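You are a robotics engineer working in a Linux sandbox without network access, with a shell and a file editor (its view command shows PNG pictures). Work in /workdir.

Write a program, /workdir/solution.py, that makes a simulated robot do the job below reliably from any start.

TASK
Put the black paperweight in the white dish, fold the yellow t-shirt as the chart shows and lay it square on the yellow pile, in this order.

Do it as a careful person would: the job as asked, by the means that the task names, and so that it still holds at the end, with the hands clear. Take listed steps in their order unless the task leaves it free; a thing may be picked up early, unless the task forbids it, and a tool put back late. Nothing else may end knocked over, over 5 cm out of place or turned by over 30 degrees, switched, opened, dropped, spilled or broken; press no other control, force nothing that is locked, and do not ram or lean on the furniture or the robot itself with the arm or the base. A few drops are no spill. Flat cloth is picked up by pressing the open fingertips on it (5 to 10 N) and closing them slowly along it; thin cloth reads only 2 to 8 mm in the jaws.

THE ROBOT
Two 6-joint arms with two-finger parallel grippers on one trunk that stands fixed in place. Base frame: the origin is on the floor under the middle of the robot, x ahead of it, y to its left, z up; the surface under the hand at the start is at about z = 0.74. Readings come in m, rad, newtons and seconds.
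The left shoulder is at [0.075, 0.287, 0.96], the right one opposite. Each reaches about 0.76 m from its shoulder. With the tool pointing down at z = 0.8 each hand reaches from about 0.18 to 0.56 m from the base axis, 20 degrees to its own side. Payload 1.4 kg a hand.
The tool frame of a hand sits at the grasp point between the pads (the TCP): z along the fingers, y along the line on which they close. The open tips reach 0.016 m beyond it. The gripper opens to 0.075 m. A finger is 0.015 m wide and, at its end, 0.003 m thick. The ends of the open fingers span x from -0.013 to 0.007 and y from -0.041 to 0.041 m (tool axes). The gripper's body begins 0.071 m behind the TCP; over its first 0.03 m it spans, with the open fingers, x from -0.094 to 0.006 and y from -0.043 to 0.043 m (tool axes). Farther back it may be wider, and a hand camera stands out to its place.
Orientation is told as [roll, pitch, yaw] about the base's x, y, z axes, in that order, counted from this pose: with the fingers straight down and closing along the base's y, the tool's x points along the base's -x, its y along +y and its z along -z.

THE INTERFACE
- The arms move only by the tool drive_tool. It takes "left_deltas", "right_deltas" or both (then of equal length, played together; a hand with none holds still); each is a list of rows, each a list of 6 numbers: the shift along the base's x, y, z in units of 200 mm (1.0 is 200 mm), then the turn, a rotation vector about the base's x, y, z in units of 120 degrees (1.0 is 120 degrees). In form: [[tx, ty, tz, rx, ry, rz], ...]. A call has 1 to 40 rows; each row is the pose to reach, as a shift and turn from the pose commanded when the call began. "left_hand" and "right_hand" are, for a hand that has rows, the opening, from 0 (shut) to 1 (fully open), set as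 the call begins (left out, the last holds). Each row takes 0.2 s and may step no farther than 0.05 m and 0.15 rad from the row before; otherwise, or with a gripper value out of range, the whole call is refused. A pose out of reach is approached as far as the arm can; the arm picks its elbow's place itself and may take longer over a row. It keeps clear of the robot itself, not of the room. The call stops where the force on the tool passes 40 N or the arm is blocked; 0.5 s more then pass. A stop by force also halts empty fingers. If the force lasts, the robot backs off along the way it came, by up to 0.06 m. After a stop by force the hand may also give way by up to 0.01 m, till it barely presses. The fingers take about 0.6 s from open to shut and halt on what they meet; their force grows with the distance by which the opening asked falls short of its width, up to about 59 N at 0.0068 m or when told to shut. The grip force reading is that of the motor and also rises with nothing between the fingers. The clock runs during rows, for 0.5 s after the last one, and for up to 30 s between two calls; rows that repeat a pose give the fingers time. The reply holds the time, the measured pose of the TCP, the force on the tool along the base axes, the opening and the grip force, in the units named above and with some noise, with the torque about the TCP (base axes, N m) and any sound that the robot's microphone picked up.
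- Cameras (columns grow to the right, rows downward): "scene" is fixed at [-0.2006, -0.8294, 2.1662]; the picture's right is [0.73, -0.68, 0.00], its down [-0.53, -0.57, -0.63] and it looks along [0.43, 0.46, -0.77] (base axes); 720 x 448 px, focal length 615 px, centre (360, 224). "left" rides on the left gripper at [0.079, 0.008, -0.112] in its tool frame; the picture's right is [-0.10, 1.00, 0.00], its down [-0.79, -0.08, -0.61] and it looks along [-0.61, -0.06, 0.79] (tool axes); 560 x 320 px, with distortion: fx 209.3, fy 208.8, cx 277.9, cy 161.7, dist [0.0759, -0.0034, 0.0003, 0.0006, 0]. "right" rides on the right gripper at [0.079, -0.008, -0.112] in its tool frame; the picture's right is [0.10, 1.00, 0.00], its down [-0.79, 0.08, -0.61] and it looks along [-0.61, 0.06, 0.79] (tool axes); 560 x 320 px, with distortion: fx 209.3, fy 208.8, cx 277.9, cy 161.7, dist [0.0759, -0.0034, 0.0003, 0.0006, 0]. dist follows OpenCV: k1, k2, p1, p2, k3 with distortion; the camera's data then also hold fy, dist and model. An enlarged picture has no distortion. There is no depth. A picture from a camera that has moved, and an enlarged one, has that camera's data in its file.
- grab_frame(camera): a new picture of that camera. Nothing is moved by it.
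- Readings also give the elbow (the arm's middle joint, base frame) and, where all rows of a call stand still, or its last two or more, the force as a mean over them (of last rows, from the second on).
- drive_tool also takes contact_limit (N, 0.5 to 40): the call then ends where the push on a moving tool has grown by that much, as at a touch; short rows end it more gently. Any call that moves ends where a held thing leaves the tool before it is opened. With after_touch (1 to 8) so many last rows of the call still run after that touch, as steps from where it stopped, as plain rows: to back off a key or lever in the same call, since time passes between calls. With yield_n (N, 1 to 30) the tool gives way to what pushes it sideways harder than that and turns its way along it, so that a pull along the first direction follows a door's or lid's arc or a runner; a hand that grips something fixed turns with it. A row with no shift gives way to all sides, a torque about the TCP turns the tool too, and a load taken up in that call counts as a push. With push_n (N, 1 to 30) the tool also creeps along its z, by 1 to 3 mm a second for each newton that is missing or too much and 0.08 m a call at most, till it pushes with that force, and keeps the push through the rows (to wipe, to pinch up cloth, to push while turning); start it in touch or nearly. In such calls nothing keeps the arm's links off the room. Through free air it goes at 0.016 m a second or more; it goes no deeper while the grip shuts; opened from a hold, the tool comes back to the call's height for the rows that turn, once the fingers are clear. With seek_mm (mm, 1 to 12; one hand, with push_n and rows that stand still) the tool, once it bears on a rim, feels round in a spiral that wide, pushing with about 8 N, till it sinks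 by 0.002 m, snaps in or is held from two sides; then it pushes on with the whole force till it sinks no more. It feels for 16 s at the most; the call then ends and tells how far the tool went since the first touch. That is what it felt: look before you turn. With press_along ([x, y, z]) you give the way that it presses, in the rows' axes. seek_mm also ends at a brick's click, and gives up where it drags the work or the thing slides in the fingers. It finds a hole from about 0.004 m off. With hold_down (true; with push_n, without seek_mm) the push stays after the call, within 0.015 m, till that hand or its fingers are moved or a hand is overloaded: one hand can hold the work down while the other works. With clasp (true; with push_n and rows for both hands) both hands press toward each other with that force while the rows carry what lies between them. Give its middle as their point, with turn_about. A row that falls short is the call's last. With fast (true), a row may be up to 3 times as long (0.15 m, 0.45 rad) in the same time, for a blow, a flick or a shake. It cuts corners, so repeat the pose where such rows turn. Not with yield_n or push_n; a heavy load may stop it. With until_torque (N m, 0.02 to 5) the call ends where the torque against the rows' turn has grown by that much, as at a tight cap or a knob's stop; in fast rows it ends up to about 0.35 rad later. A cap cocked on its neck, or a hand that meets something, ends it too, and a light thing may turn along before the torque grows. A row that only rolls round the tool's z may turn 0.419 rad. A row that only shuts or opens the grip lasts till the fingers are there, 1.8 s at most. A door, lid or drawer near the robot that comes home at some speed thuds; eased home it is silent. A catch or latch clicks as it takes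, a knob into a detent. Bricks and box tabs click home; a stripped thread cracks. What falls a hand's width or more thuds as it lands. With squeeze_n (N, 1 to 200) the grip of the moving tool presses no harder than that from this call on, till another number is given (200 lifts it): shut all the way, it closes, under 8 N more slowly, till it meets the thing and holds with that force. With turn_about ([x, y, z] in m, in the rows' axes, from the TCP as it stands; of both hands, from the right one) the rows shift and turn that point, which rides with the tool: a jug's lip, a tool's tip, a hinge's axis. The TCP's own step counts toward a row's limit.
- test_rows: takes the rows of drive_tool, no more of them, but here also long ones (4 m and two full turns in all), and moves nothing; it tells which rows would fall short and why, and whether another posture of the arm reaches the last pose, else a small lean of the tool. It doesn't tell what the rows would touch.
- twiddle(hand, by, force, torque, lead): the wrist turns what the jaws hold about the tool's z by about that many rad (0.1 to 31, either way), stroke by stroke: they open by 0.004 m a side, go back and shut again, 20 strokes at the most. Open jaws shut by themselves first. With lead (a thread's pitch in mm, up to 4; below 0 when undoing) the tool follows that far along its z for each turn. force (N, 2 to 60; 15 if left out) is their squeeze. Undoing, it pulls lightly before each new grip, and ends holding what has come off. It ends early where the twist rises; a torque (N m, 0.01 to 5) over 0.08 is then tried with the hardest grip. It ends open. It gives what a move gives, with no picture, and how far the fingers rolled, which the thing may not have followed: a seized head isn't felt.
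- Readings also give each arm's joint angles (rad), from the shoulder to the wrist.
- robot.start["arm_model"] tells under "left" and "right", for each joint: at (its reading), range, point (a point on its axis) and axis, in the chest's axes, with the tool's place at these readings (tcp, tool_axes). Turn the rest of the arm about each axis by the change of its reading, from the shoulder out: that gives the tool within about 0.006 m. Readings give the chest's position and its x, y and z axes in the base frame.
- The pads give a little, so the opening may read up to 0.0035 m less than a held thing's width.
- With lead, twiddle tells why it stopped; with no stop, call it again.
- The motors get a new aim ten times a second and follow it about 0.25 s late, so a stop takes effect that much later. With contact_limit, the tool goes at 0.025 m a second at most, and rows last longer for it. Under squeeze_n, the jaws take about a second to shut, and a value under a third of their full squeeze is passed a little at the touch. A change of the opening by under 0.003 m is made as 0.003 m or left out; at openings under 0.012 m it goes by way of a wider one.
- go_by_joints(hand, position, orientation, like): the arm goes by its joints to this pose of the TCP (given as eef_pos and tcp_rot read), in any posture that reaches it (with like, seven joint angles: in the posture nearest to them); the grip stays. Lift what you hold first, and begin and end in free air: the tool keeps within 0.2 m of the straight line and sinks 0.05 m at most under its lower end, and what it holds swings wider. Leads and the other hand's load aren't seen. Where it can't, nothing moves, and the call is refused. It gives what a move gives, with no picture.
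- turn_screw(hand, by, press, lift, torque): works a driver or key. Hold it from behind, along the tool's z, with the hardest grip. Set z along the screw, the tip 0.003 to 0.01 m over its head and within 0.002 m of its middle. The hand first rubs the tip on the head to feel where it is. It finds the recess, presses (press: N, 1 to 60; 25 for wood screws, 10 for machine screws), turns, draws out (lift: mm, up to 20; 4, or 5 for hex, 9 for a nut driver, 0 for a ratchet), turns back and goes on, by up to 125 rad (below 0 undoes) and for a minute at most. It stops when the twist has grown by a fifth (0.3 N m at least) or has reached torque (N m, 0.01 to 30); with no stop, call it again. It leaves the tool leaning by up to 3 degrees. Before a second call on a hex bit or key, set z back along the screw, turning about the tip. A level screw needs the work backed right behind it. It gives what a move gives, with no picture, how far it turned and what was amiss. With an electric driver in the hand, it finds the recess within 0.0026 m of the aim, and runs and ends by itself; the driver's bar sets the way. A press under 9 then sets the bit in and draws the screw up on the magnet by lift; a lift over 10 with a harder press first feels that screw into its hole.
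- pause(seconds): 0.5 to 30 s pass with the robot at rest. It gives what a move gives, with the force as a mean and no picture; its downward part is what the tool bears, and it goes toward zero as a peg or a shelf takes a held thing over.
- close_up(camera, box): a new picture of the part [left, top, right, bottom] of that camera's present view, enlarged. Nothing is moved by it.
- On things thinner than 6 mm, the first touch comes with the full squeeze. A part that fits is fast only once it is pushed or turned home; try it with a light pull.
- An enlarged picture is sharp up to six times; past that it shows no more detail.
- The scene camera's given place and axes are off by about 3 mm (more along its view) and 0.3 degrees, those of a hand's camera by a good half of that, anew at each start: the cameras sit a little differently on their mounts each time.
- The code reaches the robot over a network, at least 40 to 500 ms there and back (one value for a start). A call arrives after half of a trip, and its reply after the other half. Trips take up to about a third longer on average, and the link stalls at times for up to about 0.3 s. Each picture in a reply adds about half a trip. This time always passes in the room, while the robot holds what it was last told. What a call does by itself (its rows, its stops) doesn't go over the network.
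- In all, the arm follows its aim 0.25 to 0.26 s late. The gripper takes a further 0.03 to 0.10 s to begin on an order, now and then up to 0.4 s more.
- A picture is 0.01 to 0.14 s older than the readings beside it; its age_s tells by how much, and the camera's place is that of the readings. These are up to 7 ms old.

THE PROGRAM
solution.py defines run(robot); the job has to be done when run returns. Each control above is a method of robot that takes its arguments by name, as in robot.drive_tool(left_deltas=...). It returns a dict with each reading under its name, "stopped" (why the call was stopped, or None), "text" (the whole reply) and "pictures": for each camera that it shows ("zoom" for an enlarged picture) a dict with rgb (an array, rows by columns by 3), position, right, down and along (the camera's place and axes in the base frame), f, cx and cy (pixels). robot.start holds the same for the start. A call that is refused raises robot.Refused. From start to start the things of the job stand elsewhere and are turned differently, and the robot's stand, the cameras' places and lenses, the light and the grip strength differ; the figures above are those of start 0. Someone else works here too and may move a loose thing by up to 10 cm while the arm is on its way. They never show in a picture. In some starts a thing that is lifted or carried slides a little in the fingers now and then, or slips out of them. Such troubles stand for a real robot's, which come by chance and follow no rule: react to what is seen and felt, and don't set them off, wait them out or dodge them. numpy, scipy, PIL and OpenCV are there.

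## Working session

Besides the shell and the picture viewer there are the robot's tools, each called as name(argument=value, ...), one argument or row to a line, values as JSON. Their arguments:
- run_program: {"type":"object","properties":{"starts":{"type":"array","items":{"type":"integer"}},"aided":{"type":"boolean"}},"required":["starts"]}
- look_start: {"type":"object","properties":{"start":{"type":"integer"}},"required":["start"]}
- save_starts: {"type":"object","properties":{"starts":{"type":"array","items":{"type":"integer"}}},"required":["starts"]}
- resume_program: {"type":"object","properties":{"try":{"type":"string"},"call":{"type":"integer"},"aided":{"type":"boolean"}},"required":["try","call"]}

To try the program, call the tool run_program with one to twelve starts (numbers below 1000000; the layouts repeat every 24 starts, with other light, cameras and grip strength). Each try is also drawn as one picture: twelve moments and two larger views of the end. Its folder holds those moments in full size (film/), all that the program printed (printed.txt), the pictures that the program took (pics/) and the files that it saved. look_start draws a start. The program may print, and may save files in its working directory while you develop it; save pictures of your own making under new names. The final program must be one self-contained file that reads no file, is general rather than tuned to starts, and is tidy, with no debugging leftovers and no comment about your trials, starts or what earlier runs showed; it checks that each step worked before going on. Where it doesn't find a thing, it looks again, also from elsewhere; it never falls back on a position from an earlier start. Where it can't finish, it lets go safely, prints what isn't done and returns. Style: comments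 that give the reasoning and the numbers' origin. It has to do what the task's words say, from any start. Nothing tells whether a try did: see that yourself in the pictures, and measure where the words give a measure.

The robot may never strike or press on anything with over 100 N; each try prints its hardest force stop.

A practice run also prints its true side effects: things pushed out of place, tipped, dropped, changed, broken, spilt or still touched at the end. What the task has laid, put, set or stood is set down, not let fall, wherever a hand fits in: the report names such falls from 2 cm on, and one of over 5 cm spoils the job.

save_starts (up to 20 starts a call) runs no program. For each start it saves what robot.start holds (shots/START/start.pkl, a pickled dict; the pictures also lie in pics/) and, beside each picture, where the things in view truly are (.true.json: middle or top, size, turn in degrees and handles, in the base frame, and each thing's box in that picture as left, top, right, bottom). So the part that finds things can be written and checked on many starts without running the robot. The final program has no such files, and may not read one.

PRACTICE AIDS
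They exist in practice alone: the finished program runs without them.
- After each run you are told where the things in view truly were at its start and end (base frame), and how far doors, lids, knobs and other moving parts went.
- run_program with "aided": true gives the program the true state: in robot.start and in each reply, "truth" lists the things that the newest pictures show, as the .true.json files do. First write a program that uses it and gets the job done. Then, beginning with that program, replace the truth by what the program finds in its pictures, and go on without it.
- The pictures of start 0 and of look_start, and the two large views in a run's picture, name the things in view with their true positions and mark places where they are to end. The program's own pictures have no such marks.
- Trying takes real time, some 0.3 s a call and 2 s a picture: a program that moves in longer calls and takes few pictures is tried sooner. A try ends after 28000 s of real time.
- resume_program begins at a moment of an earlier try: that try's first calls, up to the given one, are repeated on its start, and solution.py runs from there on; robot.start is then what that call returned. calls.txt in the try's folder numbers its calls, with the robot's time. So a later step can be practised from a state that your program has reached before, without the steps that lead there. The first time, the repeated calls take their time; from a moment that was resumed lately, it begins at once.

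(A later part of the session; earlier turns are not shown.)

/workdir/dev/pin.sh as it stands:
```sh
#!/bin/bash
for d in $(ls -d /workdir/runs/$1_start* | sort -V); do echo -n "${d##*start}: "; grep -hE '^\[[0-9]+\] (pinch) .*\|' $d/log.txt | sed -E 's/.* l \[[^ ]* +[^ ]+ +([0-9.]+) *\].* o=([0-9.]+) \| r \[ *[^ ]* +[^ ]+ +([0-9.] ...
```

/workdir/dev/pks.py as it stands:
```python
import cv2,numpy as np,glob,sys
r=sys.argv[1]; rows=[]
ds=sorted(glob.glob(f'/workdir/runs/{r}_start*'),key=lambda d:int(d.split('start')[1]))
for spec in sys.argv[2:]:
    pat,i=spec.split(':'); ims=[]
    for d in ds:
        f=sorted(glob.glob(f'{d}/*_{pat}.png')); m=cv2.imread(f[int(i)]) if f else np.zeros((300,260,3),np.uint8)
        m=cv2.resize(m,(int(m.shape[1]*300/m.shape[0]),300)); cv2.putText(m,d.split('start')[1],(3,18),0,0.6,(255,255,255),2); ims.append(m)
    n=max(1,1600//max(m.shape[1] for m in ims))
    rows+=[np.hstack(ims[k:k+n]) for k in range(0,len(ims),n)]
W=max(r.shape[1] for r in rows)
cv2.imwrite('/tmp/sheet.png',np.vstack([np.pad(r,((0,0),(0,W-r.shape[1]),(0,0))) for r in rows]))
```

run_program(
  starts=[24,25,26,27,28,29,30,31,32,33,34,35],
  aided=true,
)

```text
start 24: the program ran to its end; ended at 266 s after 136 calls; force stops 0; side effects: none; picture: runs/052_start24/film.png
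truly, at the start (base frame, m): black paperweight middle [0.394, -0.251, 0.794], turned -94.0 degrees; tee dish top [0.63, -0.291, 0.744], turned -110.0 degrees; yellow t-shirt middle [0.498, 0.137, 0.742], its own corners (two of the hem, then the upper outer ends) [[0.277, -0.042, 0.742], [0.257, 0.29, 0.742], [0.598, 0.396, 0.743], [0.627, -0.108, 0.743]], the middle of its top edge [0.701, 0.149, 0.742], 100% lying open; folded yellow t-shirt middle [0.411, -0.255, 0.771], turned -92.0 degrees; folded yellow t-shirt middle [0.41, -0.254, 0.75], turned -95.0 degrees; white dish middle [0.63, -0.291, 0.748], turned -110.0 degrees
truly, at the end (base frame, m): black paperweight middle [0.623, -0.296, 0.756], turned -100.0 degrees; tee dish top [0.63, -0.291, 0.744], turned -110.0 degrees; yellow t-shirt middle [0.398, -0.254, 0.794], its own corners (two of the hem, then the upper outer ends) [[0.489, -0.199, 0.786], [0.479, -0.323, 0.791], [0.433, -0.188, 0.792], [0.438, -0.305, 0.802]], the middle of its top edge [0.512, -0.272, 0.785], 28% lying open; folded yellow t-shirt middle [0.411, -0.255, 0.771], turned -92.0 degrees; folded yellow t-shirt middle [0.41, -0.254, 0.75], turned -95.0 degrees; white dish middle [0.63, -0.291, 0.748], turned -110.0 degrees; folding chart middle [0.834, -0.152, 0.873], turned -90.0 degrees

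start 25: the program ran to its end; ended at 287 s after 162 calls; force stops 0; side effects: none; picture: runs/052_start25/film.png
truly, at the start (base frame, m): black paperweight middle [0.3, -0.251, 0.794], turned -91.0 degrees; tee dish top [0.535, -0.192, 0.744], turned -72.0 degrees; yellow t-shirt middle [0.426, 0.14, 0.742], its own corners (two of the hem, then the upper outer ends) [[0.195, -0.027, 0.742], [0.195, 0.306, 0.742], [0.541, 0.392, 0.743], [0.541, -0.113, 0.743]], the middle of its top edge [0.629, 0.14, 0.742], 100% lying open; folded yellow t-shirt middle [0.318, -0.255, 0.771], turned -90.0 degrees; folded yellow t-shirt middle [0.316, -0.252, 0.75], turned -92.0 degrees; white dish middle [0.535, -0.192, 0.748], turned -72.0 degrees
truly, at the end (base frame, m): black paperweight middle [0.53, -0.192, 0.756], turned -122.0 degrees; tee dish top [0.534, -0.192, 0.744], turned -72.0 degrees; yellow t-shirt middle [0.3, -0.254, 0.796], its own corners (two of the hem, then the upper outer ends) [[0.377, -0.216, 0.789], [0.387, -0.299, 0.788], [0.34, -0.203, 0.804], [0.344, -0.262, 0.803]], the middle of its top edge [0.416, -0.262, 0.783], 27% lying open; folded yellow t-shirt middle [0.318, -0.255, 0.771], turned -90.0 degrees; folded yellow t-shirt middle [0.316, -0.252, 0.75], turned -92.0 degrees; white dish middle [0.534, -0.192, 0.748], turned -72.0 degrees; folding chart middle [0.723, -0.218, 0.873], turned -89.0 degrees

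start 26: the program ran to its end; ended at 274 s after 139 calls; force stops 0; side effects: none; picture: runs/052_start26/film.png
truly, at the start (base frame, m): black paperweight middle [0.296, -0.272, 0.794], turned -87.0 degrees; tee dish top [0.536, -0.19, 0.744], turned -103.0 degrees; yellow t-shirt middle [0.41, 0.156, 0.742], its own corners (two of the hem, then the upper outer ends) [[0.175, -0.005, 0.742], [0.183, 0.328, 0.742], [0.531, 0.405, 0.743], [0.519, -0.099, 0.743]], the middle of its top edge [0.613, 0.151, 0.742], 100% lying open; folded yellow t-shirt middle [0.314, -0.274, 0.771], turned -86.0 degrees; folded yellow t-shirt middle [0.315, -0.269, 0.75], turned -89.0 degrees; white dish middle [0.536, -0.19, 0.748], turned -103.0 degrees; folding chart middle [0.718, -0.233, 0.873], turned -87.0 degrees
truly, at the end (base frame, m): black paperweight middle [0.531, -0.19, 0.756], turned -82.0 degrees; tee dish top [0.536, -0.19, 0.744], turned -103.0 degrees; yellow t-shirt middle [0.297, -0.279, 0.798], its own corners (two of the hem, then the upper outer ends) [[0.372, -0.243, 0.801], [0.375, -0.312, 0.783], [0.329, -0.218, 0.8], [0.353, -0.281, 0.796]], the middle of its top edge [0.409, -0.295, 0.783], 25% lying open; folded yellow t-shirt middle [0.314, -0.274, 0.771], turned -86.0 degrees; folded yellow t-shirt middle [0.315, -0.269, 0.75], turned -89.0 degrees; white dish middle [0.536, -0.19, 0.748], turned -103.0 degrees; folding chart middle [0.718, -0.233, 0.873], turned -87.0 degrees

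start 27: the program ran to its end; ended at 282 s after 142 calls; force stops 0; side effects: none; picture: runs/052_start27/film.png
truly, at the start (base frame, m): black paperweight middle [0.343, -0.277, 0.794], turned -95.0 degrees; tee dish top [0.623, -0.18, 0.744], turned -86.0 degrees; yellow t-shirt middle [0.441, 0.171, 0.742], its own corners (two of the hem, then the upper outer ends) [[0.206, 0.01, 0.742], [0.214, 0.342, 0.742], [0.562, 0.42, 0.743], [0.55, -0.084, 0.743]], the middle of its top edge [0.644, 0.166, 0.742], 100% lying open; folded yellow t-shirt middle [0.36, -0.282, 0.771], turned -94.0 degrees; folded yellow t-shirt middle [0.359, -0.282, 0.75], turned -96.0 degrees; tote lid middle [0.495, -0.725, 0.886], turned 180.0 degrees; storage tote middle [0.495, -0.725, 0.737], turned 180.0 degrees
truly, at the end (base frame, m): black paperweight middle [0.616, -0.181, 0.756], turned -86.0 degrees; tee dish top [0.623, -0.18, 0.744], turned -86.0 degrees; yellow t-shirt middle [0.342, -0.281, 0.796], its own corners (two of the hem, then the upper outer ends) [[0.416, -0.22, 0.783], [0.413, -0.336, 0.786], [0.383, -0.231, 0.799], [0.399, -0.31, 0.804]], the middle of its top edge [0.459, -0.305, 0.783], 28% lying open; folded yellow t-shirt middle [0.36, -0.282, 0.771], turned -94.0 degrees; folded yellow t-shirt middle [0.359, -0.282, 0.75], turned -96.0 degrees; white dish middle [0.623, -0.18, 0.748], turned -86.0 degrees

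start 28: the program ran to its end; ended at 281 s after 143 calls; force stops 0; side effects: none; picture: runs/052_start28/film.png
truly, at the start (base frame, m): black paperweight middle [0.335, -0.295, 0.794], turned -90.0 degrees; tee dish top [0.564, -0.333, 0.744], turned -71.0 degrees; yellow t-shirt middle [0.447, 0.089, 0.742], its own corners (two of the hem, then the upper outer ends) [[0.217, -0.08, 0.742], [0.214, 0.253, 0.742], [0.56, 0.342, 0.743], [0.564, -0.163, 0.743]], the middle of its top edge [0.65, 0.091, 0.742], 100% lying open; folded yellow t-shirt middle [0.353, -0.298, 0.771], turned -89.0 degrees; folded yellow t-shirt middle [0.352, -0.295, 0.75], turned -91.0 degrees; white dish middle [0.564, -0.333, 0.748], turned -71.0 degrees
truly, at the end (base frame, m): black paperweight middle [0.561, -0.334, 0.756], turned -94.0 degrees; tee dish top [0.564, -0.333, 0.744], turned -71.0 degrees; yellow t-shirt middle [0.344, -0.297, 0.796], its own corners (two of the hem, then the upper outer ends) [[0.417, -0.251, 0.786], [0.421, -0.352, 0.784], [0.402, -0.25, 0.802], [0.399, -0.298, 0.791]], the middle of its top edge [0.461, -0.298, 0.783], 28% lying open; folded yellow t-shirt middle [0.353, -0.298, 0.771], turned -89.0 degrees; folded yellow t-shirt middle [0.352, -0.295, 0.75], turned -91.0 degrees; white dish middle [0.564, -0.333, 0.748], turned -71.0 degrees; folding chart middle [0.762, -0.267, 0.873], turned -91.0 degrees

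start 29: the program ran to its end; ended at 279 s after 154 calls; force stops 0; side effects: none; picture: runs/052_start29/film.png
truly, at the start (base frame, m): black paperweight middle [0.389, -0.257, 0.794], turned -89.0 degrees; tee dish top [0.652, -0.187, 0.744], turned -100.0 degrees; yellow t-shirt middle [0.512, 0.146, 0.742], its own corners (two of the hem, then the upper outer ends) [[0.28, -0.02, 0.742], [0.281, 0.313, 0.742], [0.628, 0.398, 0.743], [0.626, -0.107, 0.743]], the middle of its top edge [0.715, 0.145, 0.742], 100% lying open; folded yellow t-shirt middle [0.407, -0.259, 0.771], turned -88.0 degrees; folded yellow t-shirt middle [0.405, -0.255, 0.75], turned -90.0 degrees; white dish middle [0.652, -0.187, 0.748], turned -100.0 degrees
truly, at the end (base frame, m): black paperweight middle [0.646, -0.186, 0.756], turned -82.0 degrees; tee dish top [0.652, -0.187, 0.744], turned -100.0 degrees; yellow t-shirt middle [0.388, -0.259, 0.794], its own corners (two of the hem, then the upper outer ends) [[0.464, -0.193, 0.796], [0.463, -0.314, 0.785], [0.454, -0.202, 0.795], [0.447, -0.254, 0.795]], the middle of its top edge [0.5, -0.206, 0.783], 30% lying open; folded yellow t-shirt middle [0.398, -0.26, 0.771], turned -80.0 degrees; folded yellow t-shirt middle [0.402, -0.25, 0.75], turned -85.0 degrees; white dish middle [0.652, -0.187, 0.748], turned -100.0 degrees

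start 30: the program ran to its end; ended at 300 s after 149 calls; force stops 0; side effects: none; picture: runs/052_start30/film.png
truly, at the start (base frame, m): black paperweight middle [0.339, -0.265, 0.794], turned -93.0 degrees; tee dish top [0.595, -0.228, 0.744], turned -75.0 degrees; yellow t-shirt middle [0.451, 0.155, 0.742], its own corners (two of the hem, then the upper outer ends) [[0.226, -0.019, 0.742], [0.214, 0.313, 0.742], [0.557, 0.411, 0.743], [0.575, -0.093, 0.743]], the middle of its top edge [0.654, 0.162, 0.742], 100% lying open; folded yellow t-shirt middle [0.357, -0.269, 0.771], turned -92.0 degrees; folded yellow t-shirt middle [0.355, -0.268, 0.75], turned -94.0 degrees; tote lid middle [0.495, -0.725, 0.886], turned 180.0 degrees; red paint tube middle [0.01, -0.823, 0.83], turned 83.0 degrees; storage tote middle [0.495, -0.725, 0.737], turned 180.0 degrees
truly, at the end (base frame, m): black paperweight middle [0.586, -0.228, 0.756], turned -92.0 degrees; tee dish top [0.595, -0.228, 0.744], turned -75.0 degrees; yellow t-shirt middle [0.352, -0.271, 0.795], its own corners (two of the hem, then the upper outer ends) [[0.439, -0.212, 0.789], [0.418, -0.338, 0.783], [0.388, -0.212, 0.792], [0.418, -0.292, 0.794]], the middle of its top edge [0.47, -0.291, 0.783], 28% lying open; folded yellow t-shirt middle [0.357, -0.269, 0.771], turned -92.0 degrees; folded yellow t-shirt middle [0.355, -0.268, 0.75], turned -94.0 degrees; white dish middle [0.595, -0.228, 0.748], turned -75.0 degrees; folding chart middle [0.795, -0.184, 0.873], turned -89.0 degrees

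start 31: the program ran to its end; ended at 256 s after 130 calls; force stops 0; side effects: none; picture: runs/052_start31/film.png
truly, at the start (base frame, m): black paperweight middle [0.301, -0.292, 0.794], turned -91.0 degrees; tee dish top [0.532, -0.391, 0.744], turned -77.0 degrees; yellow t-shirt middle [0.406, 0.029, 0.742], its own corners (two of the hem, then the upper outer ends) [[0.179, -0.143, 0.742], [0.17, 0.189, 0.742], [0.514, 0.284, 0.743], [0.527, -0.22, 0.743]], the middle of its top edge [0.609, 0.034, 0.742], 100% lying open; folded yellow t-shirt middle [0.319, -0.296, 0.771], turned -90.0 degrees; folded yellow t-shirt middle [0.317, -0.293, 0.75], turned -93.0 degrees; white dish middle [0.532, -0.391, 0.748], turned -77.0 degrees; folding chart middle [0.744, -0.29, 0.873], turned -92.0 degrees
truly, at the end (base frame, m): black paperweight middle [0.525, -0.39, 0.756], turned -105.0 degrees; tee dish top [0.532, -0.391, 0.744], turned -77.0 degrees; yellow t-shirt middle [0.305, -0.291, 0.796], its own corners (two of the hem, then the upper outer ends) [[0.391, -0.252, 0.79], [0.378, -0.359, 0.788], [0.35, -0.235, 0.794], [0.352, -0.321, 0.796]], the middle of its top edge [0.423, -0.29, 0.783], 27% lying open; folded yellow t-shirt middle [0.319, -0.296, 0.771], turned -90.0 degrees; folded yellow t-shirt middle [0.317, -0.293, 0.75], turned -93.0 degrees; white dish middle [0.532, -0.391, 0.748], turned -77.0 degrees

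start 32: the program ran to its end; ended at 249 s after 132 calls; force stops 0; side effects: none; picture: runs/052_start32/film.png
truly, at the start (base frame, m): black paperweight middle [0.397, -0.286, 0.794], turned -86.0 degrees; tee dish top [0.638, -0.271, 0.744], turned -68.0 degrees; yellow t-shirt middle [0.498, 0.121, 0.742], its own corners (two of the hem, then the upper outer ends) [[0.262, -0.039, 0.742], [0.271, 0.294, 0.742], [0.62, 0.37, 0.743], [0.606, -0.135, 0.743]], the middle of its top edge [0.701, 0.115, 0.742], 100% lying open; folded yellow t-shirt middle [0.415, -0.287, 0.771], turned -84.0 degrees; folded yellow t-shirt middle [0.416, -0.281, 0.75], turned -87.0 degrees
truly, at the end (base frame, m): black paperweight middle [0.632, -0.274, 0.756], turned -84.0 degrees; tee dish top [0.638, -0.271, 0.744], turned -68.0 degrees; yellow t-shirt middle [0.401, -0.285, 0.794], its own corners (two of the hem, then the upper outer ends) [[0.469, -0.207, 0.799], [0.489, -0.324, 0.786], [0.438, -0.219, 0.792], [0.442, -0.346, 0.804]], the middle of its top edge [0.517, -0.277, 0.783], 27% lying open; folded yellow t-shirt middle [0.415, -0.287, 0.771], turned -84.0 degrees; folded yellow t-shirt middle [0.416, -0.281, 0.75], turned -87.0 degrees; white dish middle [0.638, -0.271, 0.748], turned -68.0 degrees; folding chart middle [0.835, -0.183, 0.873], turned -90.0 degrees

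start 33: the program ran to its end; ended at 266 s after 145 calls; force stops 1, the hardest at 40 N; side effects: none; picture: runs/052_start33/film.png
truly, at the start (base frame, m): black paperweight middle [0.338, -0.316, 0.794], turned -94.0 degrees; tee dish top [0.555, -0.308, 0.744], turned -91.0 degrees; yellow t-shirt middle [0.476, 0.14, 0.742], its own corners (two of the hem, then the upper outer ends) [[0.245, -0.027, 0.742], [0.245, 0.306, 0.742], [0.591, 0.392, 0.743], [0.591, -0.113, 0.743]], the middle of its top edge [0.679, 0.14, 0.742], 100% lying open; folded yellow t-shirt middle [0.355, -0.321, 0.771], turned -93.0 degrees; folded yellow t-shirt middle [0.354, -0.32, 0.75], turned -95.0 degrees; white dish middle [0.555, -0.308, 0.748], turned -91.0 degrees; folding chart middle [0.773, -0.216, 0.873], turned -95.0 degrees
truly, at the end (base frame, m): black paperweight middle [0.549, -0.313, 0.756], turned -92.0 degrees; yellow t-shirt middle [0.35, -0.31, 0.794], its own corners (two of the hem, then the upper outer ends) [[0.426, -0.259, 0.795], [0.422, -0.393, 0.792], [0.407, -0.254, 0.799], [0.406, -0.356, 0.805]], the middle of its top edge [0.47, -0.285, 0.782], 29% lying open; folded yellow t-shirt middle [0.355, -0.321, 0.771], turned -93.0 degrees; folded yellow t-shirt middle [0.354, -0.32, 0.75], turned -95.0 degrees; white dish middle [0.555, -0.308, 0.748], turned -91.0 degrees; folding chart middle [0.773, -0.216, 0.873], turned -95.0 degrees

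start 34: the program ran to its end; ended at 270 s after 134 calls; force stops 0; side effects: none; picture: runs/052_start34/film.png
truly, at the start (base frame, m): black paperweight middle [0.354, -0.293, 0.794], turned -90.0 degrees; tee dish top [0.611, -0.333, 0.744], turned -77.0 degrees; yellow t-shirt middle [0.445, 0.088, 0.742], its own corners (two of the hem, then the upper outer ends) [[0.221, -0.088, 0.742], [0.207, 0.245, 0.742], [0.549, 0.345, 0.743], [0.57, -0.159, 0.743]], the middle of its top edge [0.648, 0.097, 0.742], 100% lying open; folded yellow t-shirt middle [0.372, -0.295, 0.771], turned -88.0 degrees; folded yellow t-shirt middle [0.37, -0.292, 0.75], turned -91.0 degrees
truly, at the end (base frame, m): black paperweight middle [0.604, -0.335, 0.756], turned -95.0 degrees; tee dish top [0.611, -0.333, 0.744], turned -77.0 degrees; yellow t-shirt middle [0.362, -0.294, 0.796], its own corners (two of the hem, then the upper outer ends) [[0.449, -0.249, 0.785], [0.446, -0.336, 0.788], [0.414, -0.247, 0.798], [0.406, -0.286, 0.802]], the middle of its top edge [0.468, -0.288, 0.783], 26% lying open; folded yellow t-shirt middle [0.371, -0.295, 0.771], turned -88.0 degrees; folded yellow t-shirt middle [0.37, -0.292, 0.75], turned -91.0 degrees; white dish middle [0.611, -0.333, 0.748], turned -77.0 degrees; folding chart middle [0.782, -0.25, 0.873], turned -89.0 degrees

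start 35: the program ran to its end; ended at 268 s after 138 calls; force stops 0; side effects: none; picture: runs/052_start35/film.png
truly, at the start (base frame, m): black paperweight middle [0.298, -0.295, 0.794], turned -91.0 degrees; tee dish top [0.537, -0.248, 0.744], turned -86.0 degrees; yellow t-shirt middle [0.426, 0.14, 0.742], its own corners (two of the hem, then the upper outer ends) [[0.195, -0.027, 0.742], [0.195, 0.306, 0.742], [0.541, 0.392, 0.743], [0.541, -0.113, 0.743]], the middle of its top edge [0.629, 0.14, 0.742], 100% lying open; folded yellow t-shirt middle [0.316, -0.298, 0.771], turned -90.0 degrees; folded yellow t-shirt middle [0.314, -0.296, 0.75], turned -92.0 degrees; white dish middle [0.537, -0.248, 0.748], turned -86.0 degrees
truly, at the end (base frame, m): black paperweight middle [0.533, -0.25, 0.756], turned -87.0 degrees; tee dish top [0.537, -0.248, 0.744], turned -86.0 degrees; yellow t-shirt middle [0.299, -0.297, 0.794], its own corners (two of the hem, then the upper outer ends) [[0.382, -0.227, 0.79], [0.377, -0.367, 0.787], [0.33, -0.23, 0.794], [0.339, -0.333, 0.795]], the middle of its top edge [0.416, -0.3, 0.783], 28% lying open; folded yellow t-shirt middle [0.316, -0.298, 0.771], turned -90.0 degrees; folded yellow t-shirt middle [0.314, -0.296, 0.75], turned -92.0 degrees; white dish middle [0.537, -0.248, 0.748], turned -86.0 degrees; folding chart middle [0.744, -0.171, 0.873], turned -90.0 degrees
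```

```bash
cd /workdir; dev/pin.sh 052; for s in 24 25 26 27 28 29 30 31 32 33 34 35; do echo -n "$s "; sed -n '/MARK spun/,/VERDICT laid/p' runs/052_start$s/log.txt | grep -E 'press' | sed -E 's/.* l \[[^ ]* +[^ ]+ +([0-9.]+) *\].* ([0-9]+d) .*\| r \[ *[^ ]* +[^ ]+ +([0-9.]+) *\].* ([0-9]+d) .*/\1 \2 \3 \4/' | tr '\n' ' '; grep -h OWN runs/052_start$s/log.txt | head -1 | sed 's/, /,/g'; done; python3 dev/pks.py 052 pk:-1 pile:-1
```

```text
24: z 45 47 o 4.8 4.8 ; z 51 48 o 6.1 6.5 ;  [[-105,-83],[91,-91],[93,84],[-105,89]] neck [102 -13] own [[76,59],[70,-66] top 36 
25: z 45 5 o 4.5 4.5 ; z 5 48 o 7.0 6.4 ;  [[-113,-75],[90,-97],[102,75],[-107,93]] neck [98 -7] own [[59,39],[69,-44] top 33 
   !![30] STOP stopped in row 1 (right hand): the held thing left the tool; the commanded pose is now the measured one
   !![30] stopped in row 1 (right hand): the held thing left the tool; the commanded pose is now the measured one
   !![114] right hand out of reach, approached as far as the arm can: row 4 (row 4: the arm would meet the robot's body; short by 0.006 m and 0.0 rad)
26: z 45 5 o 4.6 3.8 ; z 51 47 o 7.6 6.5 ;  [[-108,-86],[90,-99],[89,83],[-101,85]] neck [ 93 -28] own [[60,27],[58,-42] top 39 
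   !![75] right hand out of reach, approached as far as the arm can: row 17 (row 17: the arm would meet the other arm; short by 0.015 m and 0.07 rad)
27: z 46 47 o 4.8 4.8 ; z 52 47 o 6.8 6.5 ;  [[-116,-81],[99,-86],[96,85],[-109,91]] neck [100 -16] own [[52,66],[57,-50] top 33 
28: z 48 48 o 5.6 5.2 ; z 52 5 o 7.2 4.6 ; z 51 49 o 6.4 6.0 ;  [[-105,-76],[99,-94],[100,97],[-102,84]] neck [108 -2] own [[65,46],[67,-55] top 33 
29: z 46 46 o 4.8 3.2 ; z 51 47 o 7.9 6.0 ;  [[-103,-87],[110,-80],[90,110],[-107,77]] neck [110 35] own [[77,55],[55,-64] top 31 
   !![27] STOP stopped in row 6 (right hand): the held thing left the tool; the commanded pose is now the measured one
   !![27] stopped in row 6 (right hand): the held thing left the tool; the commanded pose is now the measured one
   !![126] left hand out of reach, approached as far as the arm can: row 14 (row 14: joint 4 at its end (1 is at the shoulder); short by 0.003 m and 0
30: z 47 48 o 5.0 5.0 ; z 52 47 o 5.3 4.8 ; z 52 47 o 4.2 7.0 ;  [[-102,-84],[99,-97],[111,83],[-96,82]] neck [114 -18] own [[80,60],[63,-67] top 35 
   !![96] STOP stopped in row 1 (left hand): the held thing left the tool; the commanded pose is now the measured one
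   !![96] stopped in row 1 (left hand): the held thing left the tool; the commanded pose is now the measured one
31: z 44 49 o 4.8 4.2 ; z 51 5 o 6.9 5.9 ;  [[-103,-81],[105,-76],[94,97],[-115,82]] neck [104 6] own [[72,44],[59,-63] top 35 
   !![88] STOP stopped in row 1 (right hand): the held thing left the tool; the commanded pose is now the measured one
   !![88] stopped in row 1 (right hand): the held thing left the tool; the commanded pose is now the measured one
32: z 46 48 o 4.9 4.6 ; z 52 47 o 6.8 6.5 ;  [[-110,-76],[97,-83],[98,80],[-108,84]] neck [102 -1] own [[62,74],[70,-45] top 35 
33: z 47 49 o 4.7 3.9 ; z 52 48 o 6.5 5.5 ;  [[-96,-82],[118,-58],[95,118],[-110,84]] neck [113 42] own [[68,66],[71,-68] top 41 
   !![87] STOP stopped in row 6 (left hand): the force on the tool passed its limit at 40 N (the readings are from after the stop); the commanded pose
   !![97] right hand out of reach, approached as far as the arm can: row 4 (row 4: the arm would meet the robot's body; short by 0.008 m and 0.0 rad)
34: z 47 47 o 5.1 4.0 ; z 54 47 o 7.7 6.4 ;  [[-108,-75],[90,-96],[96,95],[-103,82]] neck [97 4] own [[80,43],[74,-44] top 33 
35: z 46 48 o 3.9 5.5 ; z 53 47 o 7.4 6.6 ;  [[-108,-86],[96,-83],[91,86],[-106,85]] neck [100 -2] own [[66,71],[61,-69] top 36 
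24 0.751 0d 0.748 0d OWN  257 [[-44,68,80],[-53,-56,76],[-5,-5,57]] v 89 -82
25 0.749 1d 0.748 1d OWN  257 [[-38,58,95],[-39,-36,77],[8,4,56]] v 83 -84
26 0.752 1d 0.748 1d OWN  258 [[-37,38,94],[-41,-36,80],[7,-15,63]] v 78 -76
27 0.751 1d 0.747 0d OWN  257 [[-46,64,92],[-43,-51,85],[1,-3,56]] v 95 -85
28 0.752 1d 0.752 1d 0.751 0d 0.75 1d OWN  257 [[-44,54,87],[-43,-55,78],[6,8,52]] v 90 -77
29 0.754 0d 0.748 2d OWN  255 [[-38,47,81],[-32,-82,100],[8,20,50]] v 97 -88
30 0.752 1d 0.749 0d 0.753 1d 0.748 0d OWN  256 [[-38,40,75],[-48,-56,85],[0,-10,46]] v 89 -72
31 0.752 1d 0.749 0d OWN  256 [[-27,54,85],[-46,-45,76],[7,9,54]] v 88 -86
32 0.751 0d 0.748 1d OWN  255 [[-22,76,75],[-22,-39,81],[16,13,51]] v 98 -73
33 0.751 1d 0.75 1d OWN  257 [[-48,63,87],[-25,-51,80],[12,30,47]] v 97 -83
34 0.755 1d 0.747 1d OWN  257 [[-44,49,91],[-55,-48,85],[-9,2,60]] v 77 -91
35 0.753 0d 0.747 0d OWN  257 [[-30,60,77],[-39,-67,86],[14,-5,56]] v 87 -90
```

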